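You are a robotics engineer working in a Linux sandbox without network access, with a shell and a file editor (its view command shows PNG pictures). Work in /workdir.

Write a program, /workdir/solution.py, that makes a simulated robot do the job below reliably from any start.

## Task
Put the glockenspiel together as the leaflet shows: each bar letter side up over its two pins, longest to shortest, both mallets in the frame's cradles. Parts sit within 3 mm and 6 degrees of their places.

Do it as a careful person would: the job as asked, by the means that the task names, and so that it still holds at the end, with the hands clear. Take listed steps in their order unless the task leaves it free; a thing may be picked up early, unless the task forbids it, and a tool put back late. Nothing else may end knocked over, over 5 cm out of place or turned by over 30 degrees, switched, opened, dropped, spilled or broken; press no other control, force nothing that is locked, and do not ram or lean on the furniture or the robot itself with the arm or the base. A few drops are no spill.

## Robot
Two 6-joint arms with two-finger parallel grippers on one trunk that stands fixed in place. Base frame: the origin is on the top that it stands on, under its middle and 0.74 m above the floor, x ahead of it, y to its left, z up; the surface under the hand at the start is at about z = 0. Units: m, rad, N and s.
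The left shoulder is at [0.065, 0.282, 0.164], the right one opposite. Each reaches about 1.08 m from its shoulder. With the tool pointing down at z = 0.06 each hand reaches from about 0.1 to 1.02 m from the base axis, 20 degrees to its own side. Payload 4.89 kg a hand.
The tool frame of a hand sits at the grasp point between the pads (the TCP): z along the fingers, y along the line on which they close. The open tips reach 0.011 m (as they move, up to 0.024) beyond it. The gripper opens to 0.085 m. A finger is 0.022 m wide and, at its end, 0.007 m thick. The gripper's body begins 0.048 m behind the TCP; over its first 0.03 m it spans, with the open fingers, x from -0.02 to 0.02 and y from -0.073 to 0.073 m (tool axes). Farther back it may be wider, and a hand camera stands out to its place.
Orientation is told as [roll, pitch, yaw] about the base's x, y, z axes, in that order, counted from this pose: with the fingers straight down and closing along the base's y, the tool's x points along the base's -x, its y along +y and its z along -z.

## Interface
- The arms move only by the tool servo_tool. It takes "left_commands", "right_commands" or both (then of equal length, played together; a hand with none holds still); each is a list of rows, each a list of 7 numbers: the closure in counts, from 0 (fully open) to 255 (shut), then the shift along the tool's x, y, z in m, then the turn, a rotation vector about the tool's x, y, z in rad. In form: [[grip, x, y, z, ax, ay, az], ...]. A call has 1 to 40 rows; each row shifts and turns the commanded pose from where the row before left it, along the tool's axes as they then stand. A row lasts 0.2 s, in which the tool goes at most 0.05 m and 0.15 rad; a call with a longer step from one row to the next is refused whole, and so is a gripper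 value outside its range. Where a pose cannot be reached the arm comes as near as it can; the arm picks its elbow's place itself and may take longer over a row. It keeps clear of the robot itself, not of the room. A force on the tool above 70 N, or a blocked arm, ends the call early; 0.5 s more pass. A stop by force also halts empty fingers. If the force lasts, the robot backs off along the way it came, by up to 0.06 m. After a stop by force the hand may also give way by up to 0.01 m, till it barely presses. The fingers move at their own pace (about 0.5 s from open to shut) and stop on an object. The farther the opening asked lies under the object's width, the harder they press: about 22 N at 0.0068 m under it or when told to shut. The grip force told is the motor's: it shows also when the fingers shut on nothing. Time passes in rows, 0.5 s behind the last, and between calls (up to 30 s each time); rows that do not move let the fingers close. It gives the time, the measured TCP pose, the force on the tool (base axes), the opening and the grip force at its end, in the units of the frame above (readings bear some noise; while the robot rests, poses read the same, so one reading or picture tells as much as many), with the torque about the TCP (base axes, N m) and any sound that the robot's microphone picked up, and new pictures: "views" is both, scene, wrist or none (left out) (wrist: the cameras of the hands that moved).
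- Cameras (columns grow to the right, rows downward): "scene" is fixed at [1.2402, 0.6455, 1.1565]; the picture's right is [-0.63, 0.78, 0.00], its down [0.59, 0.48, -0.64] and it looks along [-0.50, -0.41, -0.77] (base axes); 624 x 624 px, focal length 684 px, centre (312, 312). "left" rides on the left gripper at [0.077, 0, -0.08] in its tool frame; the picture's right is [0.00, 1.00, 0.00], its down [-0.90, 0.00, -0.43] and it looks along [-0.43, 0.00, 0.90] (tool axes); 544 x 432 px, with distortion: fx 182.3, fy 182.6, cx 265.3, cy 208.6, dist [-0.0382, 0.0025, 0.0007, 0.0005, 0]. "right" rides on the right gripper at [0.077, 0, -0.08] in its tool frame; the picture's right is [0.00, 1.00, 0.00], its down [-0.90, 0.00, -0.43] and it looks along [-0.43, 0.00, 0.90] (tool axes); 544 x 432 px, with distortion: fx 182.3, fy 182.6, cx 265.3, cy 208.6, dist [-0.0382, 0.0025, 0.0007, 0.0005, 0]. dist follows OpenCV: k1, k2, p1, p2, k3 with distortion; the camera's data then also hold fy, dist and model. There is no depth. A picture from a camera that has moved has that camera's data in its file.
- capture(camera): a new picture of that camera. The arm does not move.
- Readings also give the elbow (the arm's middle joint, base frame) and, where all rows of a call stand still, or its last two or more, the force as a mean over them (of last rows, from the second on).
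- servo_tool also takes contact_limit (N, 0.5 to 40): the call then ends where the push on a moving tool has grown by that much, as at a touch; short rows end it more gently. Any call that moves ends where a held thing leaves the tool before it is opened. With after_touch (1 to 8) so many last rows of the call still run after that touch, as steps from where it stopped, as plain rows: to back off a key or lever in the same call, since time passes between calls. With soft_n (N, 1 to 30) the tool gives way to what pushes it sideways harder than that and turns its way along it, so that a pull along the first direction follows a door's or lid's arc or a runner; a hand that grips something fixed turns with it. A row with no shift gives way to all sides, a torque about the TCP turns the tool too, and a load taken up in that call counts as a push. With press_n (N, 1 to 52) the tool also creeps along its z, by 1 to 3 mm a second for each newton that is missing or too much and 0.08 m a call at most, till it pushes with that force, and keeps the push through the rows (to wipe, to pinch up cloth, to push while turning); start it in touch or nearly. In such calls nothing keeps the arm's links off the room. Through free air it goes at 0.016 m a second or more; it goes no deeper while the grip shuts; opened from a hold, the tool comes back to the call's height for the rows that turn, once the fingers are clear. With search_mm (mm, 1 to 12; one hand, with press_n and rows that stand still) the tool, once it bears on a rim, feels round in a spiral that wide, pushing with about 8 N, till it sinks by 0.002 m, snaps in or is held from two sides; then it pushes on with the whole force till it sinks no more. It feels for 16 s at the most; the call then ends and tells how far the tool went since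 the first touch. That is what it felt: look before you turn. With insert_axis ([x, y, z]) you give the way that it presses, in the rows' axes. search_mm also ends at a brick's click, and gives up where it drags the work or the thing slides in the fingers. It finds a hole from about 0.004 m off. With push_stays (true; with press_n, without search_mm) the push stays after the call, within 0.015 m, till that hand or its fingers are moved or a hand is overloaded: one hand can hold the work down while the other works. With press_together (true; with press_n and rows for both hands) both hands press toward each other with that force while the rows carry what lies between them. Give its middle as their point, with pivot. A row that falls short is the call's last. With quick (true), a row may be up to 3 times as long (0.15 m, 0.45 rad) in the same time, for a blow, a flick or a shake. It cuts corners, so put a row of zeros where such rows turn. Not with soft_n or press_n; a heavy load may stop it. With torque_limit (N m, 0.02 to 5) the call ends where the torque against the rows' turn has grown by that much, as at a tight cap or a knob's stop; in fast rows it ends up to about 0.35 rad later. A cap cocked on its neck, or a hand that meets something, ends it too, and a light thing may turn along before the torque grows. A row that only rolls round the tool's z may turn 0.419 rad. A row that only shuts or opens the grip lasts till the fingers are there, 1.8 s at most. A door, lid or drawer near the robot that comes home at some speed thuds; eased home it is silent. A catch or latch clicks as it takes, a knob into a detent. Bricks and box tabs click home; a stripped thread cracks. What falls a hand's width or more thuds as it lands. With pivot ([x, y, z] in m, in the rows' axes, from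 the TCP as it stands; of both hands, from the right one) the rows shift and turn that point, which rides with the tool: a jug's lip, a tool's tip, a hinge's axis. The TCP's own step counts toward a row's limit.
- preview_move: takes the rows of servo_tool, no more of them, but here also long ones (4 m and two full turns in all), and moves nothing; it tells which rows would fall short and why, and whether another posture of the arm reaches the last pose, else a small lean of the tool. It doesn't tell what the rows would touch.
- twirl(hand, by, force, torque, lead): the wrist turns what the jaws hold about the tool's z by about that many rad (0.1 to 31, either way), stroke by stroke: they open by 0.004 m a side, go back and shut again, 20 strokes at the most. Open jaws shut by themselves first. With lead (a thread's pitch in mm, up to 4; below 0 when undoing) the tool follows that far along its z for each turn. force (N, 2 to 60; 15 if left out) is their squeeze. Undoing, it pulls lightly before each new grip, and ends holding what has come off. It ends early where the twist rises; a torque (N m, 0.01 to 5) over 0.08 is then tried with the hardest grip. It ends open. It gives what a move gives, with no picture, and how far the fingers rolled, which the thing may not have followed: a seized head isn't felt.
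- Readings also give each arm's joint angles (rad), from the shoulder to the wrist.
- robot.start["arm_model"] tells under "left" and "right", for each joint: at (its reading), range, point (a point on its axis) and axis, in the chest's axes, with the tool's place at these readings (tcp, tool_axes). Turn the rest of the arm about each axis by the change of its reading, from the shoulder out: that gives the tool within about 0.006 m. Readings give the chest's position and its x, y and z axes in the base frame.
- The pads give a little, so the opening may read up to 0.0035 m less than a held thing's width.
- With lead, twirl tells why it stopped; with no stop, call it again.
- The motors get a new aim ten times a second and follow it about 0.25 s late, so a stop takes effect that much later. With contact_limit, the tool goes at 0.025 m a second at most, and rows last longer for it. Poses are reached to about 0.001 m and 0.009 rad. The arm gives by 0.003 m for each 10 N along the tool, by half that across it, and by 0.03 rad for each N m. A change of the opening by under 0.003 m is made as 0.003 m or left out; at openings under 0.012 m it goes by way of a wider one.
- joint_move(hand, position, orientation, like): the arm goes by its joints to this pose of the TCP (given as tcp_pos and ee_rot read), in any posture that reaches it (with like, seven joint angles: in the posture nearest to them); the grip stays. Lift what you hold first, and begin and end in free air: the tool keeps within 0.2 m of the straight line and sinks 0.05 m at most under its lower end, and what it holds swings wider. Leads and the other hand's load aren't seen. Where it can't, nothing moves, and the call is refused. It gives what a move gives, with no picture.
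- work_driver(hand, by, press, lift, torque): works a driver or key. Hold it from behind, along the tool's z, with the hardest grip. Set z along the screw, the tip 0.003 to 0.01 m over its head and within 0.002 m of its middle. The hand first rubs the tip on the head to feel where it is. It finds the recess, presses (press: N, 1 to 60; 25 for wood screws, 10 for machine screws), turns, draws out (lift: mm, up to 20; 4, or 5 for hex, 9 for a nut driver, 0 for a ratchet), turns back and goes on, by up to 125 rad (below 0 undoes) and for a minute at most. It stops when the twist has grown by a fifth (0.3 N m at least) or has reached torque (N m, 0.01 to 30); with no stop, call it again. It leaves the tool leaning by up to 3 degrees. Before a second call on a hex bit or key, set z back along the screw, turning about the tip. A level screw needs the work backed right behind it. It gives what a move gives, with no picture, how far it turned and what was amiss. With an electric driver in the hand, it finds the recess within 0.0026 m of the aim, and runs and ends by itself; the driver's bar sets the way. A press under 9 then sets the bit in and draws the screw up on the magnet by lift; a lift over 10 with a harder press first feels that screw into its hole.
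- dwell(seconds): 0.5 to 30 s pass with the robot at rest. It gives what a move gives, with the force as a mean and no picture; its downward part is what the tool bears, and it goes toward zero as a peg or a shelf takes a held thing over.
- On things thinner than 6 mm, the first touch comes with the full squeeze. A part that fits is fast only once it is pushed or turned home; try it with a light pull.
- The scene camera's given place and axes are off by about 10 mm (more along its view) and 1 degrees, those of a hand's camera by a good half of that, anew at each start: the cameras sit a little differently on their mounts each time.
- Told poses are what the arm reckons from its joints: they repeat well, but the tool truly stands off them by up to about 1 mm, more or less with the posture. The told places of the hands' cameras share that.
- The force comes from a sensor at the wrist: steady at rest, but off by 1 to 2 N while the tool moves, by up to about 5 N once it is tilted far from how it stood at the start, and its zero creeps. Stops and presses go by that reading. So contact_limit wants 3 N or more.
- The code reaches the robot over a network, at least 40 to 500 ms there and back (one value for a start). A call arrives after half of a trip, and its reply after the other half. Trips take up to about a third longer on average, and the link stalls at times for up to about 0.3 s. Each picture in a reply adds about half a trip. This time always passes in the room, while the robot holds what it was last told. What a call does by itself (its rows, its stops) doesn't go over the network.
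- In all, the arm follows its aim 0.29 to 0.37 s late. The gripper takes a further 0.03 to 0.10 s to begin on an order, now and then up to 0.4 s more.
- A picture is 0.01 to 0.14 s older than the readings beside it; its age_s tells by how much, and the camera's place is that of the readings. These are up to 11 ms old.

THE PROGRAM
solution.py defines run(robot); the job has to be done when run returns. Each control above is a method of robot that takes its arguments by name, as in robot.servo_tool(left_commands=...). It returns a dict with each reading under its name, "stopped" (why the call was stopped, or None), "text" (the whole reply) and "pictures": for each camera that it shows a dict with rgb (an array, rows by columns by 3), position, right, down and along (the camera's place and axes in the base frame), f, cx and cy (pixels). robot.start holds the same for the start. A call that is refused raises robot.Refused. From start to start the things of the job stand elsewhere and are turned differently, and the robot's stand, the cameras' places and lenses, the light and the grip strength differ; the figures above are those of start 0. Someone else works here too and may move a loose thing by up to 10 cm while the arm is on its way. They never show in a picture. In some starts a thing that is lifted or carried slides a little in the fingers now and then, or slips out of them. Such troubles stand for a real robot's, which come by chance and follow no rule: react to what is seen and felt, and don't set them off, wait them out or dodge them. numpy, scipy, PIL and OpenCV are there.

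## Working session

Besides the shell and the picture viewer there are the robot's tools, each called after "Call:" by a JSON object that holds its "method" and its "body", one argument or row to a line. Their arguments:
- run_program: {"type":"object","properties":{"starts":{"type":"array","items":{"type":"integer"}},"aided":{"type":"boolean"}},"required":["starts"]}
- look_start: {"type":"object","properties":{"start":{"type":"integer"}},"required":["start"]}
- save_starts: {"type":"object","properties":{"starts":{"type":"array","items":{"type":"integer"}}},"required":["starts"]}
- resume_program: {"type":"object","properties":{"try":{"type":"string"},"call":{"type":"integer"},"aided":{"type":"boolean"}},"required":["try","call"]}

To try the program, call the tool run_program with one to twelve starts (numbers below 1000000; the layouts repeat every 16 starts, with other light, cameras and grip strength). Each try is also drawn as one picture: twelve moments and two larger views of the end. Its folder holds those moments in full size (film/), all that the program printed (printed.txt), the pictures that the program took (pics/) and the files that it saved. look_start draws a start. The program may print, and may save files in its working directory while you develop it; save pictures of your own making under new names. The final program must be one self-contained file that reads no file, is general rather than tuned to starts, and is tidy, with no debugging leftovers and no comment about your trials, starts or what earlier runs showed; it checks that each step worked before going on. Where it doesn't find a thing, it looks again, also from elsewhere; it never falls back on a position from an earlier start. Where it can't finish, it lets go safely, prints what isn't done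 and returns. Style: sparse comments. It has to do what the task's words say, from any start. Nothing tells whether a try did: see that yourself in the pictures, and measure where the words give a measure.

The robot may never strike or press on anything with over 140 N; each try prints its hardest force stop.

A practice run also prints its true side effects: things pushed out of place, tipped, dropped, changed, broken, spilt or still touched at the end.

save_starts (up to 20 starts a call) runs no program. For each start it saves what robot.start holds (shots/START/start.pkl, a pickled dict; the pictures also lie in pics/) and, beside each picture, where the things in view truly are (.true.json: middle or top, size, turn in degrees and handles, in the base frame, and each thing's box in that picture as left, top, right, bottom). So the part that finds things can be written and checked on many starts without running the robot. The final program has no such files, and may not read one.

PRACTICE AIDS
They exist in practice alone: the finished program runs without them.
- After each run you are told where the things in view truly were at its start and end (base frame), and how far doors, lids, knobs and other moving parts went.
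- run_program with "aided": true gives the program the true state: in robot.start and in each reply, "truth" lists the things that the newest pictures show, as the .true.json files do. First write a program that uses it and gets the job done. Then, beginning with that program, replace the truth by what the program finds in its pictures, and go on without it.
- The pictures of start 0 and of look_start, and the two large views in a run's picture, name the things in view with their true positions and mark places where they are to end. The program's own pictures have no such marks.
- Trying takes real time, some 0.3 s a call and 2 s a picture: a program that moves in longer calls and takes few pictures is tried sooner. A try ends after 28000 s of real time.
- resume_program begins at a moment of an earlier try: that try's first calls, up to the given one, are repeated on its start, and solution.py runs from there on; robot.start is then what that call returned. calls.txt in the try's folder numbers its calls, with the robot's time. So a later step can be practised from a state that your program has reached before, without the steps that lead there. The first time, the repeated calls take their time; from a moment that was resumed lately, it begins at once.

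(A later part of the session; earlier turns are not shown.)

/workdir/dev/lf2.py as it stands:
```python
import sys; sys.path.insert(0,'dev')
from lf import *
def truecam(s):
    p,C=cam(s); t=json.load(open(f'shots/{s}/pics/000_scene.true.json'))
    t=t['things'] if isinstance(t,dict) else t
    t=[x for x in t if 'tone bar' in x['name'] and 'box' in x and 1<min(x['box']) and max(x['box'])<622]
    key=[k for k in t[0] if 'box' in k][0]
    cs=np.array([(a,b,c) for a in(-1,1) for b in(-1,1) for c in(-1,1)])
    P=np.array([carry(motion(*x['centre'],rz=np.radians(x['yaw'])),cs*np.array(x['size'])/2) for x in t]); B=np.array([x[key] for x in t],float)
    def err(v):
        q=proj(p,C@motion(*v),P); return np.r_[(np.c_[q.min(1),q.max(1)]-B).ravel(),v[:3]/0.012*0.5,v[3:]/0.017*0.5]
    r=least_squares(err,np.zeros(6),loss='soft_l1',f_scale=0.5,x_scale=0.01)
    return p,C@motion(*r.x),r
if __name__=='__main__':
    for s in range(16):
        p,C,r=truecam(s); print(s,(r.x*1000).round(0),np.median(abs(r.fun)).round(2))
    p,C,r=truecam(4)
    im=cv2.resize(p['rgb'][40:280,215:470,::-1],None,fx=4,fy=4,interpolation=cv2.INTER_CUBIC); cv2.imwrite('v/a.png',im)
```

```bash
cd /workdir && sed -n 860,1294p solution.py
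```

```text
class Job:
    def __init__(self, robot):
        self.hands = self.right, self.left = Hand(robot, 'right'), Hand(robot, 'left')
        self.frame = Frame()
        self.bars = [Bar(slot) for slot in range(len(BAR_LENGTHS))]
        self.mallets = [Mallet(0), Mallet(1)]
        self.parts = self.bars + self.mallets
        self.home, self.boards = [], []

    # ---- getting about

    def middle(self):
        return (0.42, 0.03) if self.frame.pose is None else self.frame.pose[:2, 3]

    def hand_for(self, pose):
        for hand in self.hands:
            if apart(hand.tool, pose) < 0.15:
                return hand
        return self.left if pose[1, 3] > self.middle()[1] + 0.03 else self.right

    def route(self, start, goal):
        """Up, forward of the leaflet, across and down. Coming from the side, the hand turns before the frame."""
        turn = yaw_of(goal) - yaw_of(start)
        if apart(start, goal) < 0.045 and abs(turn) < 0.3:
            return [goal]
        front, middle = self.middle()
        ends = [raised(pose, CRUISE_Z) for pose in (start, goal)]
        first, last = (motion(max(front - pose[0, 3], 0)) @ pose for pose in ends)
        way, outside = (last - first)[:3, 3], abs(first[1, 3] - middle) - 0.25
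        if 0 < outside < abs(way[1]):
            way = way * outside / abs(way[1])
        halfway = motion(*way / 2) @ turned(first, (0, 0, turn / 2))
        return [ends[0], first, halfway, pose_of(first[:3, 3] + way, last[:3, :3]), last, ends[1], goal]

    def park(self, hand):
        """High up rather than far out, where the shoulder would swing into the leaflet."""
        goal = pointing_down(0.48, 0.32 * hand.sign, 0.5)
        if apart(hand.aim, goal) > 0.02:
            hand.move(*self.route(hand.aim, goal))

    def other(self, hand):
        return self.right if hand is self.left else self.left

    def travel(self, hand, goal):
        self.park(self.other(hand))
        return hand.move(*self.route(hand.aim, goal))

    def look_from(self, hand, goal):
        self.travel(hand, goal)
        return hand.look()

    def other_parts(self, but):
        return [box for part in self.parts if part is not but and part.pose is not None
                for box in placed(part.pose, part.boxes)]

    def obstacles(self, but):
        return [TABLE] + self.boards + placed(self.frame.pose, self.frame.boxes) + self.other_parts(but)

    # ---- the cameras and the frame

    def calibrate(self, hand):
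        """Finds the bars on the hand's side and, from several views of them, how its camera sits."""
        for x, y, z, yaw in LOOKOUTS:
            view = self.look_from(hand, pointing_down(x, y * hand.sign, z, yaw))
            found = {bar: pose for bar, pose in bars_on_boards(view, self.bars).items() if pose[1, 3] * hand.sign > 0.1}
            if len(found) < 3:
                continue
            views, sightings = [view], [(view, bar, pose) for bar, pose in found.items()]
            x, y, _ = np.median([pose[:3, 3] for pose in found.values()], 0)
            for ahead, inward, yaw in ((0, 0.12, hand.sign), (0.03, 0.09, 0), (0, 0.09, -hand.sign)):
                goal = pointing_down(min(x + ahead, 0.5), y - inward * hand.sign, CRUISE_Z, yaw * np.pi / 2)
                views.append(self.look_from(hand, goal))
                sightings += [(views[-1], bar, pose) for bar, pose in bars_on_boards(views[-1], found).items()
                              if apart(pose, found[bar]) < 0.06]
            mount, error = solve_mount(hand.mount, sightings)
            if error < 0.3 and len(sightings) >= 10 and len({view for view, _, _ in sightings}) >= 3:
                hand.mount = mount
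                for view in views:
                    view.remount(mount)
                    for bar, pose in bars_on_boards(view, self.bars).items():
                        on_board = pose[1, 3] * hand.sign > 0.1 and abs(pose[2, 3] - BOARD_BAR_Z) < 0.005
                        if on_board and (bar in found or bar.pose is None):
                            bar.pose = bar.lead = bar.source = levelled(pose)
                self.boards += board_under([found[bar] if bar.source is None else bar.source for bar in found])
                return
        raise Unfinished(f'the {hand.side} hand finds no bars to set its camera by')

    def set_frame(self, pose):
        self.frame.pose = motion(*pose[:2, 3], rz=heading(pose))
        for part in self.home:
            part.pose = self.frame.pose @ part.seat

    def frame_guesses(self, view):
        """From the dark felts while they show, and from the bars that already lie on them."""
        seen = view.flat(view.darkness(), np.r_[view.eye[:2], FELT_TOP], 0.44)
        guesses = match_stencil(*seen, self.frame.stencil, 0.22, np.radians(np.arange(-40, 41, 2)), 4)
        for bar in self.bars:
            if bar in self.home:
                guesses += [turned_like(pose, bar.seat) @ inverse(bar.seat) for _, pose in candidates(view, bar)[:1]]
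        return [motion(*pose[:2, 3], rz=heading(pose)) for pose in guesses]

    def find_frame(self):
        for x, y in ((0.5, self.middle()[1]), (0.5, 0.14), (0.5, -0.08), (0.56, 0.25), (0.56, -0.2)):
            view = self.look_from(self.hand_for(motion(x, y, 0.1)), pointing_down(x, y, 0.22))
            fits = [fit_outline([view], self.frame, guess, FRAME_SLACK,
                                hiding=[box for part in self.home for box in placed(guess @ part.seat, part.boxes)])
                    for guess in self.frame_guesses(view)]
            rated = [(share(support, *self.frame.groups), pose) for pose, [support] in fits
                     if share(support, 'cradle') > 0.6 and share(support, 'felt', 'pin') > 0.5]
            if rated:
                self.set_frame(best(rated))
                return view
        raise Unfinished('the frame is not to be found')

    def refit_frame(self, view, hiding):
        """Corrects the frame's pose from a close view and tells whether the frame is still there."""
        fit = fit_outline([view], self.frame, self.frame.pose, KNOWN_FRAME_SLACK, hiding=hiding)
        if share(fit.support[0], 'felt', 'pin') < 0.48:
            return False
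        self.set_frame(fit.pose)
        return True

    # ---- finding a part

    def glance(self, bar):
        """Measures a bar that still lies level and letter up where it was; gives the hand that is then over it."""
        hand = self.hand_for(bar.pose)
        grasp = self.plan_grasp(hand, bar, bar.pose)
        hand.set_opening(BAR_WIDTH + 0.014)
        view = self.look_from(hand, raised(grasp.tool, max(bar.pose[2, 3] + 0.062, CLEAR_Z)))
        credit, pose = rated_fits([view], bar, [bar.pose], NEAR_SLACK, WIDE_REACHES)[0]
        if credit < 0.8 or pose[2, 2] < np.cos(0.06):
            return None
        bar.pose = bar.oriented([view], levelled(pose))
        return hand if bar.pose[2, 2] > 0 else None

    def survey(self, part, lead, yaws=(-1.57, 0, 1.57)):
        """Looks at a place from several sides for the part, however it lies; gives the hand that found it."""
        hand = self.hand_for(lead)
        hand.set_opening(FULL_OPENING)
        x, y = np.clip(lead[:2, 3], (0.37, -0.42), (0.7, 0.42))
        views = [self.look_from(hand, pointing_down(x, y, 0.13, yaw))
                 for yaw in sorted(yaws, reverse=yaw_of(hand.aim) > 0)]
        hints, hiding = [], placed(self.frame.pose, self.frame.wood) + self.other_parts(part)
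        for guise in part.guises():
            rated = rated_fits(views, guise, guise.starts(views, hiding), LOOSE_SLACK)
            rated = [(credit, pose) for credit, pose in rated if credit > 0.6 and self.possible(part, pose)]
            sure = [(credit, pose) for credit, pose in rated if credit > part.convincing]
            if sure:
                part.pose = part.choose(views, sure, self.frame.pose @ part.seat)
                return hand
            hints += rated
        if hints and yaws != SECOND_YAWS:
            return self.survey(part, best(hints), SECOND_YAWS)
        return None

    def possible(self, part, pose):
        """False where the part would be inside the table, the frame or another part."""
        others = [box for other in self.parts if other.pose is not None for box in other.core(other.pose)]
        return not collide(part.core(pose), [TABLE] + placed(self.frame.pose, self.frame.wood) + others)

    def mistaken(self, part, pose):
        """Whether a glimpse of the part is really one of another part whose place is known."""
        return any(apart(pose, other.pose) < 0.025 and abs(pose[:3, 0] @ other.pose[:3, 0]) > 0.98
                   for other in self.parts if other.pose is not None and other.paint == part.paint)

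    def leads(self, part):
        if part.lead is not None:
            yield from (motion(x, y) @ part.lead for x, y in ((0, 0), (0, 0.09), (0, -0.09), (0.09, 0)))
        for (x, y, z, yaw), hand in product(LOOKOUTS, self.hands):
            hand.set_opening(FULL_OPENING)
            view = self.look_from(hand, pointing_down(x, y * hand.sign, z, yaw))
            poses = [pose for _, pose in candidates(view, part) if not self.mistaken(part, pose)]
            yield from poses[:1]
        yield from (self.frame.pose @ motion(0, y) for y in (-0.14, 0, 0.14))

    def locate(self, part):
        """Measures the part from close by, searching for it if need be; gives the hand that is then over it."""
        if part in self.bars and part.pose is not None:
            hand = self.glance(part)
            if hand:
                return hand
            self.find_frame()
        part.pose = None
        return next(filter(None, (self.survey(part, lead) for lead in self.leads(part))), None)

    def astray(self, part, pose):
        """How far the pose is from the part's seat, as a multiple of what passes."""
        off = inverse(self.frame.pose @ part.seat) @ pose
        gaps = (carry(off, part.bearings) - part.bearings) / part.leeway
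        return max(np.abs(gaps).max(), np.linalg.norm(motion_between(np.eye(4), off)[3:]) / 0.09)

    def is_home(self, part):
        if 1 < self.astray(part, part.pose) < 10:
            self.find_frame()
        return self.astray(part, part.pose) <= 1

    def inspect(self):
        """Looks the whole frame over and stops trusting what no longer seems to lie in its seat."""
        view = self.find_frame()
        for part in list(self.home):
            credit, pose = rated_fits([view], part, [part.pose], SEATED_SLACK)[0]
            if credit < 0.45 or self.astray(part, pose) > 1.5:
                self.home.remove(part)
                part.lead = part.pose
        for mallet in self.mallets:
            if mallet.lead is None:
                mallet.lead = next((pose for _, pose in candidates(view, mallet)), None)

    # ---- handling a part

    def plan_grasp(self, hand, part, pose):
        """The deepest hold for which the open fingers are clear of all that is known, else one that is not clear."""
        top, width = part.handle(pose)
        if abs(yaw_of(top @ motion(rx=np.pi))) > YAW_LIMIT:
            top = top @ motion(rz=np.pi)
        roll = np.arctan2(top[2, 1], top[2, 2])
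        upright = top @ motion(rx=-roll)
        faces = [upright @ motion(rx=np.clip(roll, -0.35, 0.35)), upright][::-1 if part.setbacks % 2 else 1]
        # Leaning inward and away from the base keeps the shoulder off the leaflet and brings near places into reach.
        swing, radial = hand.swing(top), np.r_[top[:2, 3] - hand.base, 0]
        lean = np.clip(swing - 0.2, 0, 0.18) * -hand.sign * top[1, 0] * (part.setbacks % 2 == 0)
        tilt = np.cross((0, 0, np.clip(max(swing - 0.35, 3 * (0.28 - np.linalg.norm(radial))), 0, 0.24)), unit(radial))
        rooms = (0.008,) if part.setbacks else (0.014, 0.008)
        holds = [Grasp(tool_at(face, width, along, depth, lean, tilt), face[:3, 2], depth, width, width + room, True)
                 for face, shifts in product(faces, (GRASP_SHIFTS, part.far_shifts))
                 for depth, along, room in product(part.depths, np.roll(shifts, -part.setbacks), rooms)]
        obstacles = [box for box in self.obstacles(part) if overlap(box, Box(top, np.array([0.12, 0.1, 0.15])))]
        return next((hold for hold in holds if not collide(placed(hold.tool, gripper_boxes(hold.opening)), obstacles)),
                    holds[0]._replace(clear=False))

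    def drag_clear(self, hand, bar):
        """Slides a bar that lies too close to something into the open, under the shut fingertips."""
        obstacles = self.obstacles(bar)
        in_the_way = [box for box in obstacles if not collide(bar.core(bar.pose), [box])]
        top, _ = bar.handle(bar.pose)
        for x, y in np.roll(DRAGS, -bar.setbacks, 0):
            shift = motion(*motion(rz=heading(top))[:3, :2] @ (x, y))
            goal = shift @ bar.pose
            if collide(bar.core(goal), in_the_way) or not self.plan_grasp(hand, bar, goal).clear:
                continue
            for turn, aside in product((0, np.pi / 2), (0, 0.005, -0.005)):
                yaw = (heading(top) + turn + np.pi / 2) % np.pi - np.pi / 2
                start = pointing_down(*carry(top, (0, aside, 0)) + (0, 0, tip_reach(0)), yaw)
                shut = placed(motion(z=0.005) @ start, gripper_boxes(0))
                if not collide(shut + placed(shift, shut), obstacles):
                    hand.set_opening(0)
                    self.travel(hand, raised(start, CLEAR_Z))
                    hand.move(motion(z=-0.004) @ start, pace=0.004, contact_limit=4)
                    if apart(hand.tool, start) < 0.009:
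                        hand.move(shift @ hand.aim, pace=0.004, press_n=7)
                    hand.move(raised(hand.aim, CLEAR_Z), pace=0.01)
                    return True
        return False

    def pick(self, hand, part):
        """Lifts the part and gives its pose in the hand, or None if the fingers did not get it."""
        grasp = self.plan_grasp(hand, part, part.pose)
        hemmed_in = not grasp.clear or part.setbacks % 4 == 3
        if hemmed_in and part in self.bars and abs(part.pose[2, 2]) > 0.8 and self.drag_clear(hand, part):
            return None
        near = motion(*0.02 * grasp.way_out) @ grasp.tool
        hand.set_opening(grasp.opening)
        if not self.travel(hand, raised(near, CLEAR_Z)):
            return None
        if not hand.move(near, grasp.tool, pace=0.005, contact_limit=5):
            hand.rise(0.002)
        if apart(hand.aim, grasp.tool) < grasp.depth - 0.002:
            hand.open_to(0)
            if hand.holds() and abs(hand.opening - grasp.width) < 0.0035:
                held = squared(inverse(hand.tool) @ part.pose)
                hand.move(near, pace=0.01)
                return held
            hand.open_to(grasp.opening)
        hand.move(raised(motion(*0.01 * grasp.way_out) @ hand.aim, CLEAR_Z), pace=0.01)
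        return None

    def bring(self, hand, goal):
        arrived = hand.holds() and self.travel(hand, goal)
        if not hand.holds():
            raise Slipped(hand.tool)
        return arrived

    def hand_over(self, giver, bar, held):
        """The other hand takes the bar a quarter turn nearer to its lettered face; gives the holder and its hold."""
        taker = self.other(giver)
        side = -np.sign(held[1, 2]) if abs(held[1, 2]) > 0.7 else giver.sign
        upright = pointing_down(0.55, 0, 0.18, side * np.pi / 2 - 1.1 * giver.sign)
        hold = inverse(held @ pose_of(axes=np.round(held[:3, :3].T)))
        ready, offered = upright @ motion(0, 0.16 * side, -0.05) @ hold, upright @ motion(rx=0.9 * side) @ hold
        if self.bring(giver, ready) and giver.move(offered) and giver.holds():
            pose = giver.tool @ held
            top, width = bar.handle(pose)
            top = turned_like(top, motion(rz=np.pi))
            taken = carry(inverse(top) @ giver.tool, (0, 0, 0.015))[0]
            away = 1 if taken < 0 else -1
            tool = tool_at(top, width, taken + 0.033 * away, 0.010, 0.4 * away)
            above = tool @ motion(z=-0.05)
            taker.set_opening(width + 0.016)
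            if taker.move(*self.route(taker.aim, above)) and taker.move(tool, pace=0.005, contact_limit=5):
                taker.open_to(0)
            if taker.holds():
                giver.open_to(giver.opening + 0.02)
                giver.move(offered @ motion(z=-0.07), ready)
                return taker, squared(inverse(taker.tool) @ pose)
            taker.open_to(width + 0.016)
            taker.move(above)
        giver.move(ready)
        if not giver.holds():
            raise Slipped(giver.tool)
        return giver, held

    @staticmethod
    def refit_held(view, part, held):
        """How well the view shows the part in the hand, and where it is now; it may have slid."""
        pose = view.tool @ held
        credit, found = rated_fits([view], part, [pose], part.held_slack, (8,) + WIDE_REACHES)[0]
        if credit < 0.85:
            slides = product((-0.005, 0, 0.005), (0, -0.004, -0.008, -0.012), (-0.15, 0, 0.15))
            guesses = [pose @ motion(x, 0, z, ry=pitch) for x, z, pitch in slides]
            slid = rated_fits([view], part, guesses, part.held_slack)[0]
            if slid[0] > credit + 0.08:
                credit, found = slid
        return credit, inverse(view.tool) @ found if credit > 0.55 else held

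    def at_seat(self, hand, part, held, lift, tip_floor):
        """The tool's pose with the part lift over its seat, or as much higher as keeps the fingertips off tip_floor."""
        tool = motion(z=lift) @ self.frame.pose @ part.seat @ inverse(held)
        return motion(z=max(tip_floor - lowest_tip(tool, hand.opening), 0)) @ tool

    def place(self, hand, part, held):
        """Lines the part up over its seat by sight and lowers it in. If it will not go in, it is put back."""
        for _ in range(5):
            self.bring(hand, self.at_seat(hand, part, held, 0.026, PIN_TOP + 0.002))
            view = hand.look()
            credit, held = self.refit_held(view, part, held)
            doubtful = credit < part.convincing - 0.15 and part.setbacks < 2
            if doubtful or not self.refit_frame(view, self.other_parts(part) + placed(view.tool @ held, part.boxes)):
                break
            above = self.at_seat(hand, part, held, 0.026, PIN_TOP + 0.002)
            if apart(above, hand.aim) > 0.003 or not self.bring(hand, above):
                continue
            touched = not hand.move(self.at_seat(hand, part, held, -0.003, part.tip_floor), pace=0.003, contact_limit=4)
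            if not hand.holds():
                raise Slipped(hand.tool)
            seat = self.frame.pose @ part.seat
            if not touched or (hand.tool @ held)[2, 3] - seat[2, 3] < part.entered:
                hand.set_opening(hand.opening + 0.006)
                hand.rise(0.001 * touched)
                hand.move(raised(hand.aim, CLEAR_Z), pace=0.01)
                part.pose = part.lead = seat
                return
        part.setbacks += 1
        self.set_down(hand, part, held)
        self.find_frame()

    def set_down(self, hand, part, held):
        """Lays the part where it first lay, or a bar on a vacated place that is nearer."""
        vacated = [bar.source for bar in self.home if part in self.bars and bar.source is not None]
        spot = min([part.source] + vacated, key=lambda pose: apart(pose, pointing_down(0.5, 0.3 * hand.sign, 0)))
        tools = [spot @ motion(rx=quarter * np.pi / 2) @ inverse(held) for quarter in range(4)]
        self.bring(hand, motion(z=0.03) @ min(tools, key=lambda tool: tool[2, 2]))
        self.let_go(hand)
        part.pose, part.lead = None, spot

    @staticmethod
    def let_go(hand):
        """Lowers what the hand holds until it is borne, then opens."""
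        down = motion(z=-lowest_tip(hand.aim, hand.opening)) @ hand.aim
        hand.move(down, pace=0.003, contact_limit=4)
        hand.rise(0.001)
        hand.open_to(hand.opening + 0.008)
        hand.move(raised(motion(z=0.02) @ hand.aim, CLEAR_Z), pace=0.01)

    def transfer(self, hand, part):
        """One try at seating the part. One that lay awkwardly is only laid down the right way."""
        held = self.pick(hand, part)
        if held is None:
            part.setbacks += 1
            return
        for _ in range(2):
            if part in self.bars and held[2, 2] > -0.6:
                hand, held = self.hand_over(hand, part, held)
        twisted = abs(yaw_of(self.frame.pose @ part.seat @ inverse(held))) > YAW_LIMIT
        by_an_end = abs(inverse(held @ part.handle(np.eye(4))[0])[0, 3]) > 0.04
        if twisted or by_an_end or part.pose[2, 2] < 0.92:
            self.set_down(hand, part, held)
        else:
            self.place(hand, part, held)

    def install(self, part):
        while hand := self.locate(part):
            part.lead = part.pose
            if self.is_home(part):
                self.home.append(part)
                return
            if part.source is None:
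                part.source = part.pose
            if part.tries == MOST_TRIES:
                return
            part.tries += 1
            try:
                self.transfer(hand, part)
            except Slipped as slip:
                part.pose, part.lead = None, slip.args[0]

    def do(self):
        for hand in self.hands:
            self.calibrate(hand)
        for _ in range(3):
            self.inspect()
            missing = [part for part in self.parts if part not in self.home]
            for part in missing:
                self.install(part)
            if not missing:
                return

    def withdraw(self):
        for hand in self.hands:
            if hand.holds():
                self.let_go(hand)
        for hand in self.hands:
            self.park(hand)


def run(robot):
    job = Job(robot)
    try:
        job.do()
    except (Unfinished, robot.Refused) as reason:
        print(f'Stopped: {reason}')
    finally:
        job.withdraw()
    missing = [part.name for part in job.parts if part not in job.home]
    print(f"Not in place: {', '.join(missing)}." if missing else 'The glockenspiel is together.')
```

Call:
{"method": "run_program", "body": {
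  "starts": [82,83,84,85,86,87]
}}

```text
start 82: the program ran to its end; ended at 609 s after 284 calls; force stops 0; side effects: none; picture: runs/040_start82/film.png
truly, at the start (base frame, m): glockenspiel frame middle [0.449, 0.015, 0.031], turned 89.0 degrees; long red tone bar middle [0.456, -0.318, 0.023], turned -179.0 degrees; long orange tone bar middle [0.41, 0.386, 0.023], turned 180.0 degrees; long yellow tone bar middle [0.6, -0.316, 0.023], turned -179.0 degrees; long green tone bar middle [0.554, 0.386, 0.023], turned 180.0 degrees; long teal tone bar middle [0.36, -0.32, 0.023], turned -179.0 degrees; long blue tone bar middle [0.504, -0.318, 0.023], turned -179.0 degrees; long purple tone bar middle [0.458, 0.386, 0.023], turned 180.0 degrees; short red tone bar middle [0.408, -0.319, 0.023], turned -179.0 degrees; short orange tone bar middle [0.314, 0.387, 0.023], turned 180.0 degrees; short yellow tone bar middle [0.648, -0.315, 0.023], turned -179.0 degrees; short green tone bar middle [0.362, 0.387, 0.023], turned 180.0 degrees; short teal tone bar middle [0.506, 0.386, 0.023], turned 180.0 degrees; short blue tone bar middle [0.552, -0.317, 0.023], turned -179.0 degrees; red-headed mallet middle [0.651, 0.045, 0.031], turned 95.0 degrees; red-headed mallet middle [0.614, 0.043, 0.031], turned -85.0 degrees
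truly, at the end (base frame, m): glockenspiel frame middle [0.449, 0.015, 0.031], turned 89.0 degrees; long red tone bar middle [0.41, -0.165, 0.048], turned 90.0 degrees; long orange tone bar middle [0.41, -0.134, 0.048], turned 90.0 degrees; long yellow tone bar middle [0.411, -0.105, 0.048], turned 89.0 degrees; long green tone bar middle [0.411, -0.075, 0.048], turned 89.0 degrees; long teal tone bar middle [0.411, -0.045, 0.048], turned 90.0 degrees; long blue tone bar middle [0.411, -0.016, 0.048], turned 89.0 degrees; long purple tone bar middle [0.412, 0.016, 0.048], turned 88.0 degrees; short red tone bar middle [0.413, 0.046, 0.048], turned 89.0 degrees; short orange tone bar middle [0.412, 0.075, 0.048], turned 89.0 degrees; short yellow tone bar middle [0.414, 0.106, 0.048], turned 89.0 degrees; short green tone bar middle [0.414, 0.135, 0.048], turned 88.0 degrees; short teal tone bar middle [0.414, 0.165, 0.048], turned 91.0 degrees; short blue tone bar middle [0.415, 0.195, 0.048], turned 89.0 degrees; red-headed mallet middle [0.533, 0.015, 0.032], turned 89.0 degrees; red-headed mallet middle [0.503, 0.015, 0.032], turned -91.0 degrees
The glockenspiel is together.

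start 83: the program ran to its end; ended at 591 s after 260 calls; force stops 0; side effects: none; picture: runs/040_start83/film.png
truly, at the start (base frame, m): glockenspiel frame middle [0.449, -0.012, 0.031], turned 90.0 degrees; long red tone bar middle [0.457, -0.355, 0.023], turned -174.0 degrees; long orange tone bar middle [0.397, 0.366, 0.023], turned -176.0 degrees; long yellow tone bar middle [0.6, -0.341, 0.023], turned -174.0 degrees; long green tone bar middle [0.541, 0.376, 0.023], turned -176.0 degrees; long teal tone bar middle [0.361, -0.364, 0.023], turned -174.0 degrees; long blue tone bar middle [0.505, -0.35, 0.023], turned -174.0 degrees; long purple tone bar middle [0.445, 0.369, 0.023], turned -176.0 degrees; short red tone bar middle [0.409, -0.359, 0.023], turned -174.0 degrees; short orange tone bar middle [0.301, 0.36, 0.023], turned -176.0 degrees; short yellow tone bar middle [0.648, -0.336, 0.023], turned -174.0 degrees; short green tone bar middle [0.349, 0.363, 0.023], turned -176.0 degrees; short teal tone bar middle [0.493, 0.373, 0.023], turned -176.0 degrees; short blue tone bar middle [0.552, -0.345, 0.023], turned -174.0 degrees; red-headed mallet middle [0.636, -0.005, 0.031], turned 84.0 degrees; red-headed mallet middle [0.599, -0.001, 0.031], turned -96.0 degrees
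truly, at the end (base frame, m): glockenspiel frame middle [0.449, -0.012, 0.031], turned 90.0 degrees; long red tone bar middle [0.413, -0.192, 0.048], turned 90.0 degrees; long orange tone bar middle [0.414, -0.162, 0.048], turned 90.0 degrees; long yellow tone bar middle [0.413, -0.132, 0.048], turned 91.0 degrees; long green tone bar middle [0.413, -0.102, 0.048], turned 90.0 degrees; long teal tone bar middle [0.412, -0.073, 0.048], turned 91.0 degrees; long blue tone bar middle [0.413, -0.042, 0.048], turned 91.0 degrees; long purple tone bar middle [0.412, -0.012, 0.048], turned 90.0 degrees; short red tone bar middle [0.412, 0.018, 0.048], turned 90.0 degrees; short orange tone bar middle [0.411, 0.048, 0.048], turned 91.0 degrees; short yellow tone bar middle [0.411, 0.078, 0.048], turned 90.0 degrees; short green tone bar middle [0.411, 0.108, 0.048], turned 90.0 degrees; short teal tone bar middle [0.41, 0.138, 0.048], turned 90.0 degrees; short blue tone bar middle [0.41, 0.168, 0.048], turned 90.0 degrees; red-headed mallet middle [0.534, -0.012, 0.032], turned 91.0 degrees; red-headed mallet middle [0.502, -0.012, 0.032], turned -89.0 degrees
The glockenspiel is together.

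start 84: the program ran to its end; ended at 767 s after 327 calls; force stops 0; side effects: none; picture: runs/040_start84/film.png
truly, at the start (base frame, m): glockenspiel frame middle [0.438, 0.115, 0.031], turned 91.0 degrees; long red tone bar middle [0.44, -0.208, 0.023], turned 180.0 degrees; long orange tone bar middle [0.43, 0.52, 0.023], turned 162.0 degrees; long yellow tone bar middle [0.584, -0.208, 0.023], turned 180.0 degrees; long green tone bar middle [0.567, 0.476, 0.023], turned 162.0 degrees; long teal tone bar middle [0.344, -0.208, 0.023], turned 180.0 degrees; long blue tone bar middle [0.488, -0.208, 0.023], turned 180.0 degrees; long purple tone bar middle [0.476, 0.506, 0.023], turned 162.0 degrees; short red tone bar middle [0.392, -0.208, 0.023], turned 180.0 degrees; short orange tone bar middle [0.338, 0.55, 0.023], turned 162.0 degrees; short yellow tone bar middle [0.632, -0.208, 0.023], turned 180.0 degrees; short green tone bar middle [0.384, 0.535, 0.023], turned 162.0 degrees; short teal tone bar middle [0.521, 0.491, 0.023], turned 162.0 degrees; short blue tone bar middle [0.536, -0.208, 0.023], turned 180.0 degrees; red-headed mallet middle [0.63, 0.095, 0.031], turned 89.0 degrees; red-headed mallet middle [0.593, 0.096, 0.031], turned -91.0 degrees
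truly, at the end (base frame, m): glockenspiel frame middle [0.438, 0.115, 0.031], turned 91.0 degrees; long red tone bar middle [0.403, -0.064, 0.048], turned 91.0 degrees; long orange tone bar middle [0.404, -0.034, 0.048], turned 91.0 degrees; long yellow tone bar middle [0.404, -0.005, 0.048], turned 91.0 degrees; long green tone bar middle [0.403, 0.024, 0.048], turned 92.0 degrees; long teal tone bar middle [0.402, 0.055, 0.048], turned 91.0 degrees; long blue tone bar middle [0.402, 0.085, 0.048], turned 91.0 degrees; long purple tone bar middle [0.402, 0.115, 0.048], turned 91.0 degrees; short red tone bar middle [0.401, 0.144, 0.048], turned 91.0 degrees; short orange tone bar middle [0.4, 0.174, 0.048], turned 91.0 degrees; short yellow tone bar middle [0.4, 0.204, 0.048], turned 92.0 degrees; short green tone bar middle [0.399, 0.235, 0.048], turned 92.0 degrees; short teal tone bar middle [0.399, 0.265, 0.048], turned 92.0 degrees; short blue tone bar middle [0.399, 0.293, 0.048], turned 91.0 degrees; red-headed mallet middle [0.523, 0.117, 0.032], turned 91.0 degrees; red-headed mallet middle [0.492, 0.117, 0.032], turned -89.0 degrees
The glockenspiel is together.

start 85: the program ran to its end; ended at 609 s after 261 calls; force stops 0; side effects: none; picture: runs/040_start85/film.png
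truly, at the start (base frame, m): glockenspiel frame middle [0.444, 0.023, 0.031], turned 89.0 degrees; long red tone bar middle [0.419, -0.306, 0.023], turned -178.0 degrees; long orange tone bar middle [0.466, 0.41, 0.023], turned 178.0 degrees; long yellow tone bar middle [0.563, -0.302, 0.023], turned -178.0 degrees; long green tone bar middle [0.61, 0.406, 0.023], turned 178.0 degrees; long teal tone bar middle [0.323, -0.309, 0.023], turned -178.0 degrees; long blue tone bar middle [0.467, -0.305, 0.023], turned -178.0 degrees; long purple tone bar middle [0.514, 0.408, 0.023], turned 178.0 degrees; short red tone bar middle [0.371, -0.308, 0.023], turned -178.0 degrees; short orange tone bar middle [0.37, 0.413, 0.023], turned 178.0 degrees; short yellow tone bar middle [0.611, -0.301, 0.023], turned -178.0 degrees; short green tone bar middle [0.418, 0.411, 0.023], turned 178.0 degrees; short teal tone bar middle [0.562, 0.407, 0.023], turned 178.0 degrees; short blue tone bar middle [0.515, -0.303, 0.023], turned -178.0 degrees; red-headed mallet middle [0.652, 0.079, 0.031], turned 97.0 degrees; red-headed mallet middle [0.615, 0.075, 0.031], turned -83.0 degrees
truly, at the end (base frame, m): glockenspiel frame middle [0.444, 0.023, 0.031], turned 89.0 degrees; long red tone bar middle [0.404, -0.156, 0.048], turned 89.0 degrees; long orange tone bar middle [0.405, -0.126, 0.048], turned 89.0 degrees; long yellow tone bar middle [0.405, -0.096, 0.048], turned 89.0 degrees; long green tone bar middle [0.406, -0.066, 0.048], turned 89.0 degrees; long teal tone bar middle [0.406, -0.036, 0.048], turned 89.0 degrees; long blue tone bar middle [0.407, -0.007, 0.048], turned 89.0 degrees; long purple tone bar middle [0.406, 0.025, 0.048], turned 89.0 degrees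; short red tone bar middle [0.407, 0.054, 0.048], turned 89.0 degrees; short orange tone bar middle [0.408, 0.083, 0.048], turned 88.0 degrees; short yellow tone bar middle [0.409, 0.113, 0.048], turned 89.0 degrees; short green tone bar middle [0.409, 0.143, 0.048], turned 89.0 degrees; short teal tone bar middle [0.41, 0.173, 0.048], turned 89.0 degrees; short blue tone bar middle [0.411, 0.203, 0.048], turned 89.0 degrees; red-headed mallet middle [0.528, 0.021, 0.032], turned 89.0 degrees; red-headed mallet middle [0.498, 0.022, 0.032], turned -91.0 degrees
The glockenspiel is together.

start 86: the program ran to its end; ended at 617 s after 261 calls; force stops 0; side effects: none; picture: runs/040_start86/film.png
truly, at the start (base frame, m): glockenspiel frame middle [0.458, 0.07, 0.031], turned 88.0 degrees; long red tone bar middle [0.41, -0.263, 0.023], turned -178.0 degrees; long orange tone bar middle [0.407, 0.473, 0.023], turned 162.0 degrees; long yellow tone bar middle [0.554, -0.259, 0.023], turned -178.0 degrees; long green tone bar middle [0.543, 0.427, 0.023], turned 162.0 degrees; long teal tone bar middle [0.314, -0.266, 0.023], turned -178.0 degrees; long blue tone bar middle [0.458, -0.261, 0.023], turned -178.0 degrees; long purple tone bar middle [0.452, 0.458, 0.023], turned 162.0 degrees; short red tone bar middle [0.362, -0.264, 0.023], turned -178.0 degrees; short orange tone bar middle [0.316, 0.503, 0.023], turned 162.0 degrees; short yellow tone bar middle [0.602, -0.257, 0.023], turned -178.0 degrees; short green tone bar middle [0.361, 0.488, 0.023], turned 162.0 degrees; short teal tone bar middle [0.498, 0.442, 0.023], turned 162.0 degrees; short blue tone bar middle [0.506, -0.26, 0.023], turned -178.0 degrees; red-headed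 mallet middle [0.637, 0.11, 0.031], turned 89.0 degrees; red-headed mallet middle [0.6, 0.11, 0.031], turned -91.0 degrees
truly, at the end (base frame, m): glockenspiel frame middle [0.458, 0.07, 0.031], turned 88.0 degrees; long red tone bar middle [0.415, -0.108, 0.048], turned 88.0 degrees; long orange tone bar middle [0.416, -0.079, 0.048], turned 88.0 degrees; long yellow tone bar middle [0.417, -0.05, 0.048], turned 88.0 degrees; long green tone bar middle [0.419, -0.02, 0.048], turned 89.0 degrees; long teal tone bar middle [0.419, 0.012, 0.048], turned 88.0 degrees; long blue tone bar middle [0.42, 0.041, 0.048], turned 88.0 degrees; long purple tone bar middle [0.421, 0.07, 0.048], turned 88.0 degrees; short red tone bar middle [0.421, 0.101, 0.048], turned 88.0 degrees; short orange tone bar middle [0.423, 0.13, 0.048], turned 88.0 degrees; short yellow tone bar middle [0.424, 0.161, 0.048], turned 87.0 degrees; short green tone bar middle [0.425, 0.191, 0.048], turned 90.0 degrees; short teal tone bar middle [0.427, 0.22, 0.048], turned 87.0 degrees; short blue tone bar middle [0.427, 0.252, 0.048], turned 88.0 degrees; red-headed mallet middle [0.542, 0.066, 0.032], turned 88.0 degrees; red-headed mallet middle [0.512, 0.068, 0.032], turned -92.0 degrees
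The glockenspiel is together.

start 87: the program ran to its end; ended at 660 s after 260 calls; force stops 0; side effects: none; picture: runs/040_start87/film.png
truly, at the start (base frame, m): glockenspiel frame middle [0.434, 0.126, 0.031], turned 96.0 degrees; long red tone bar middle [0.426, -0.208, 0.023], turned 179.0 degrees; long orange tone bar middle [0.434, 0.492, 0.023], turned -166.0 degrees; long yellow tone bar middle [0.57, -0.211, 0.023], turned 179.0 degrees; long green tone bar middle [0.574, 0.526, 0.023], turned -166.0 degrees; long teal tone bar middle [0.33, -0.207, 0.023], turned 179.0 degrees; long blue tone bar middle [0.474, -0.209, 0.023], turned 179.0 degrees; long purple tone bar middle [0.481, 0.503, 0.023], turned -166.0 degrees; short red tone bar middle [0.378, -0.208, 0.023], turned 179.0 degrees; short orange tone bar middle [0.341, 0.469, 0.023], turned -166.0 degrees; short yellow tone bar middle [0.618, -0.211, 0.023], turned 179.0 degrees; short green tone bar middle [0.388, 0.48, 0.023], turned -166.0 degrees; short teal tone bar middle [0.527, 0.515, 0.023], turned -166.0 degrees; short blue tone bar middle [0.522, -0.21, 0.023], turned 179.0 degrees; red-headed mallet middle [0.635, 0.068, 0.031], turned 83.0 degrees; red-headed mallet middle [0.598, 0.072, 0.031], turned -97.0 degrees
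truly, at the end (base frame, m): glockenspiel frame middle [0.434, 0.126, 0.031], turned 96.0 degrees; long red tone bar middle [0.418, -0.057, 0.048], turned 96.0 degrees; long orange tone bar middle [0.414, -0.027, 0.048], turned 95.0 degrees; long yellow tone bar middle [0.411, 0.003, 0.048], turned 97.0 degrees; long green tone bar middle [0.408, 0.032, 0.048], turned 97.0 degrees; long teal tone bar middle [0.405, 0.062, 0.048], turned 98.0 degrees; long blue tone bar middle [0.401, 0.091, 0.048], turned 96.0 degrees; long purple tone bar middle [0.397, 0.122, 0.048], turned 96.0 degrees; short red tone bar middle [0.395, 0.152, 0.048], turned 96.0 degrees; short orange tone bar middle [0.39, 0.181, 0.048], turned 98.0 degrees; short yellow tone bar middle [0.388, 0.212, 0.048], turned 96.0 degrees; short green tone bar middle [0.383, 0.242, 0.048], turned 96.0 degrees; short teal tone bar middle [0.381, 0.27, 0.048], turned 96.0 degrees; short blue tone bar middle [0.378, 0.301, 0.048], turned 99.0 degrees; red-headed mallet middle [0.518, 0.135, 0.032], turned 96.0 degrees; red-headed mallet middle [0.488, 0.132, 0.032], turned -84.0 degrees
The glockenspiel is together.
```

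```bash
cd /workdir && python dev/lf4.py runs/040_start8{2,3,4,5,6,7} 2>&1 | tail -12; ls runs/040_start84; for s in 82 84; do echo == $s; cat runs/040_start$s/printed.txt; grep -n -i 'stop\|left the\|thud\|slip' runs/040_start$s/calls.txt | head -30; done; head -12 runs/040_start84/calls.txt
```

```text
runs/040_start82 score 0.62 0.86 moved mm [2. 1.] turn -0.1
runs/040_start83 score 0.53 0.70 moved mm [20. -9.] turn 5.1
runs/040_start84 score 0.64 0.88 moved mm [33.  3.] turn -8.5
runs/040_start85 score 0.56 0.94 moved mm [16. -2.] turn 4.3
runs/040_start86 score 0.64 0.87 moved mm [39.  7.] turn -9.9
runs/040_start87 score 0.32 0.58 moved mm [28. 12.] turn -7.5
calls.txt
film
film.png
pics
printed.txt
solution.py
== 82
The glockenspiel is together.
== 84
The glockenspiel is together.
1 2.6 s servo_tool
2 5.1 s servo_tool
3 5.2 s capture
4 10.6 s servo_tool
5 10.6 s capture
6 14.8 s servo_tool
7 14.9 s capture
8 19.4 s servo_tool
9 19.4 s capture
10 31.2 s servo_tool
11 33.7 s servo_tool
12 33.8 s capture
```

View /workdir/runs/040_start84/film.png

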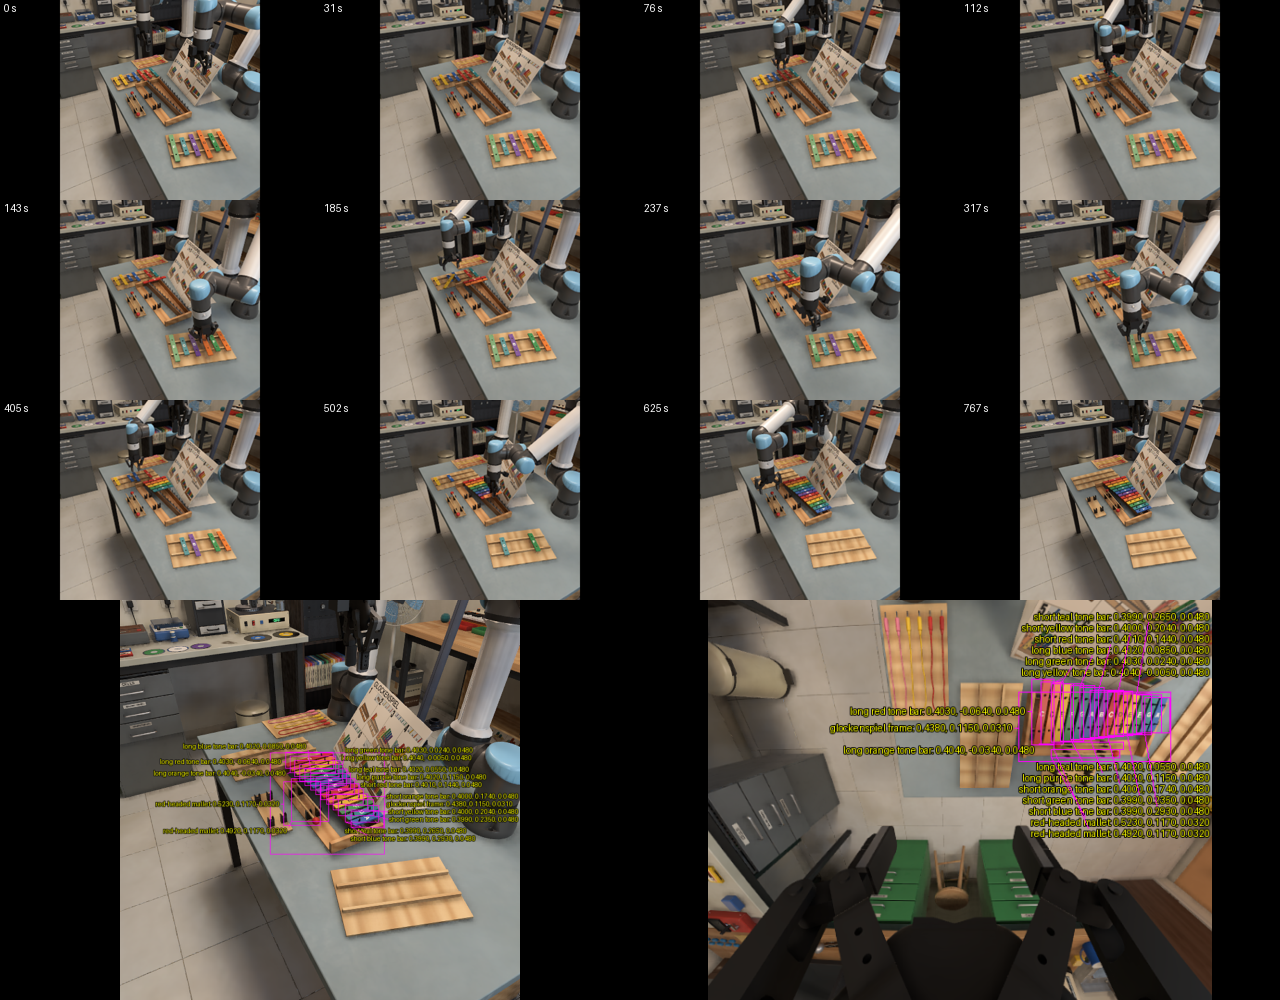

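```bash
cd /workdir && ls runs/040_start84/pics | grep png | tr '\n' ' '; echo; ls runs/040_start82/pics | grep png | tr '\n' ' '; echo; ls runs/040_start83/pics | grep png | tr '\n' ' '; echo; grep capture runs/040_start84/calls.txt | awk '{printf "%s@%s ", $1,$2}'; echo; grep capture runs/040_start82/calls.txt | awk '{printf "%s@%s ", $1,$2}'; echo;  grep capture runs/040_start83/calls.txt | awk '{printf "%s@%s ", $1,$2}'
```

```text
000_left.png 000_right.png 000_scene.png 004_right.png 007_right.png 009_right.png 012_right.png 016_left.png 019_left.png 021_left.png 024_left.png 028_right.png 031_right.png 040_right.png 043_right.png 045_right.png 053_right.png 060_right.png 064_left.png 071_left.png 078_left.png 082_right.png 090_right.png 092_right.png 095_right.png 102_right.png 109_right.png 113_left.png 119_left.png 122_left.png 124_left.png 132_left.png 134_left.png 137_left.png 145_left.png 147_left.png 149_left.png 156_left.png 163_left.png 166_right.png 173_right.png 179_right.png 181_right.png 189_right.png 191_right.png 193_right.png 200_right.png 206_right.png 210_left.png 216_left.png 223_left.png 226_right.png 232_right.png 239_right.png 242_left.png 249_left.png 255_left.png 258_right.png 265_right.png 267_right.png 273_right.png 276_left.png 283_left.png 289_left.png 291_left.png 297_left.png 304_left.png 307_right.png 313_right.png 319_right.png 322_right.png 324_right.png 326_right.png 332_right.png 339_right.png 341_right.png 343_right.png 345_right.png 348_right.png 350_right.png 356_right.png 363_right.png 365_right.png 367_right.png 369_right.png 
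000_left.png 000_right.png 000_scene.png 003_right.png 006_right.png 008_right.png 011_right.png 015_left.png 018_left.png 020_left.png 023_left.png 027_right.png 030_right.png 038_right.png 045_right.png 049_left.png 057_left.png 064_left.png 068_right.png 075_right.png 082_right.png 086_left.png 094_left.png 100_left.png 104_right.png 111_right.png 113_right.png 120_right.png 122_right.png 130_right.png 132_right.png 135_right.png 142_right.png 149_right.png 152_left.png 159_left.png 166_left.png 169_right.png 177_right.png 179_right.png 182_right.png 189_right.png 195_right.png 199_left.png 205_left.png 212_left.png 215_right.png 222_right.png 228_right.png 231_left.png 238_left.png 244_left.png 246_left.png 253_left.png 259_left.png 262_right.png 269_right.png 275_right.png 277_right.png 280_right.png 282_right.png 289_right.png 295_right.png 297_right.png 299_right.png 302_right.png 304_right.png 306_right.png 313_right.png 319_right.png 321_right.png 323_right.png 326_right.png 
000_left.png 000_right.png 000_scene.png 003_right.png 006_right.png 008_right.png 011_right.png 015_left.png 018_left.png 020_left.png 023_left.png 027_right.png 030_right.png 038_right.png 045_right.png 049_left.png 058_left.png 065_left.png 069_right.png 077_right.png 084_right.png 087_left.png 095_left.png 101_left.png 105_right.png 112_right.png 119_right.png 121_right.png 128_right.png 135_right.png 139_left.png 146_left.png 152_left.png 156_right.png 162_right.png 169_right.png 173_left.png 179_left.png 186_left.png 189_right.png 196_right.png 202_right.png 206_left.png 212_left.png 219_left.png 221_left.png 228_left.png 234_left.png 237_right.png 244_right.png 250_right.png 252_right.png 255_right.png 257_right.png 264_right.png 270_right.png 272_right.png 275_right.png 277_right.png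 279_right.png 281_right.png 288_right.png 294_right.png 296_right.png 298_right.png 301_right.png 
3@5.2 5@10.6 7@14.9 9@19.4 12@33.8 14@39.8 16@44.8 18@49.9 21@71.1 23@76.2 30@91.5 32@94.9 34@98.4 40@120.6 46@128.5 49@135.8 55@149.3 61@156.5 64@164.2 71@178.3 73@181.8 75@185.2 81@208.6 87@216.0 90@223.7 96@233.5 98@237.0 100@240.4 107@264.7 109@268.1 111@271.6 118@295.4 120@298.8 122@302.3 128@328.7 134@336.6 137@344.6 143@357.6 149@364.7 151@368.6 158@379.4 160@382.9 162@386.3 168@415.9 174@423.3 177@431.4 183@444.0 189@452.0 192@459.5 198@472.7 204@480.3 207@488.9 213@501.7 219@509.5 222@516.9 228@530.5 230@531.9 236@539.5 239@548.5 245@560.8 251@568.7 253@572.4 259@584.3 265@591.8 268@599.3 274@613.3 280@620.6 282@625.0 284@628.4 286@631.9 292@657.0 298@667.6 300@671.0 302@674.5 304@691.1 306@694.6 308@698.1 314@725.0 320@735.0 322@738.5 324@742.0 326@758.7 
3@4.1 5@9.0 7@13.2 9@17.7 12@35.0 14@40.0 16@44.0 18@48.3 21@61.7 23@66.6 29@78.4 35@85.4 38@93.3 44@106.9 50@113.8 53@121.9 59@134.2 65@141.1 68@148.8 74@161.8 80@168.7 83@176.8 89@189.4 91@190.7 97@197.8 99@201.8 106@213.3 108@216.7 110@220.1 116@243.7 122@251.5 125@259.6 131@272.2 137@279.1 140@286.9 147@301.4 149@305.0 151@308.6 157@330.2 163@337.5 166@346.0 172@358.8 178@365.9 181@373.0 187@386.5 193@393.4 196@402.1 202@414.8 208@422.1 210@426.0 216@437.6 222@444.7 225@451.8 231@465.4 237@472.4 239@476.4 241@479.8 243@483.2 249@505.7 255@515.6 257@519.0 259@522.4 261@533.1 263@536.5 265@539.9 271@565.5 277@575.2 279@578.6 281@582.0 283@597.3 
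3@4.3 5@9.3 7@14.0 9@18.8 12@34.2 14@39.6 16@43.7 18@48.3 21@61.3 23@66.7 29@78.9 35@86.3 38@93.9 44@107.8 50@116.2 53@124.4 59@137.2 65@144.8 68@152.3 74@165.8 80@173.3 83@182.4 89@195.7 95@203.1 97@207.1 103@220.0 109@227.6 112@235.4 118@248.7 124@256.3 127@264.5 133@277.8 139@285.4 142@294.1 148@307.6 154@315.2 157@323.2 163@337.3 169@344.9 172@353.7 178@367.0 184@375.0 186@379.2 192@391.7 198@399.3 201@406.9 207@421.2 213@429.0 215@433.4 217@437.1 219@440.7 225@469.6 231@480.1 233@483.7 235@487.4 237@505.3 239@508.9 241@512.6 247@542.1 253@552.6 255@556.2 257@559.8 259@578.9 
```

```bash
cd /workdir && cat > dev/sheet2.py <<'EOF'
import sys, glob, cv2, numpy as np, os
d, a, b, out = sys.argv[1], int(sys.argv[2]), int(sys.argv[3]), sys.argv[4]
fs = [f for f in sorted(glob.glob(d + '/pics/*.png')) if a <= int(os.path.basename(f)[:3]) <= b and 'scene' not in f]
ims = []
for f in fs:
    im = cv2.imread(f)[20:330, 80:460].copy()
    cv2.putText(im, os.path.basename(f), (5, 18), 0, 0.6, (0, 255, 255), 2)
    ims.append(im)
while len(ims) % 4: ims.append(np.zeros_like(ims[0]))
cv2.imwrite(out, np.vstack([np.hstack(ims[k:k+4]) for k in range(0, len(ims), 4)]))
EOF
python dev/sheet2.py runs/040_start84 31 95 v/s84a.png; python dev/sheet2.py runs/040_start84 113 193 v/s84b.png; python dev/sheet2.py runs/040_start82 104 195 v/s82.png
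```

```text
(no output)
```

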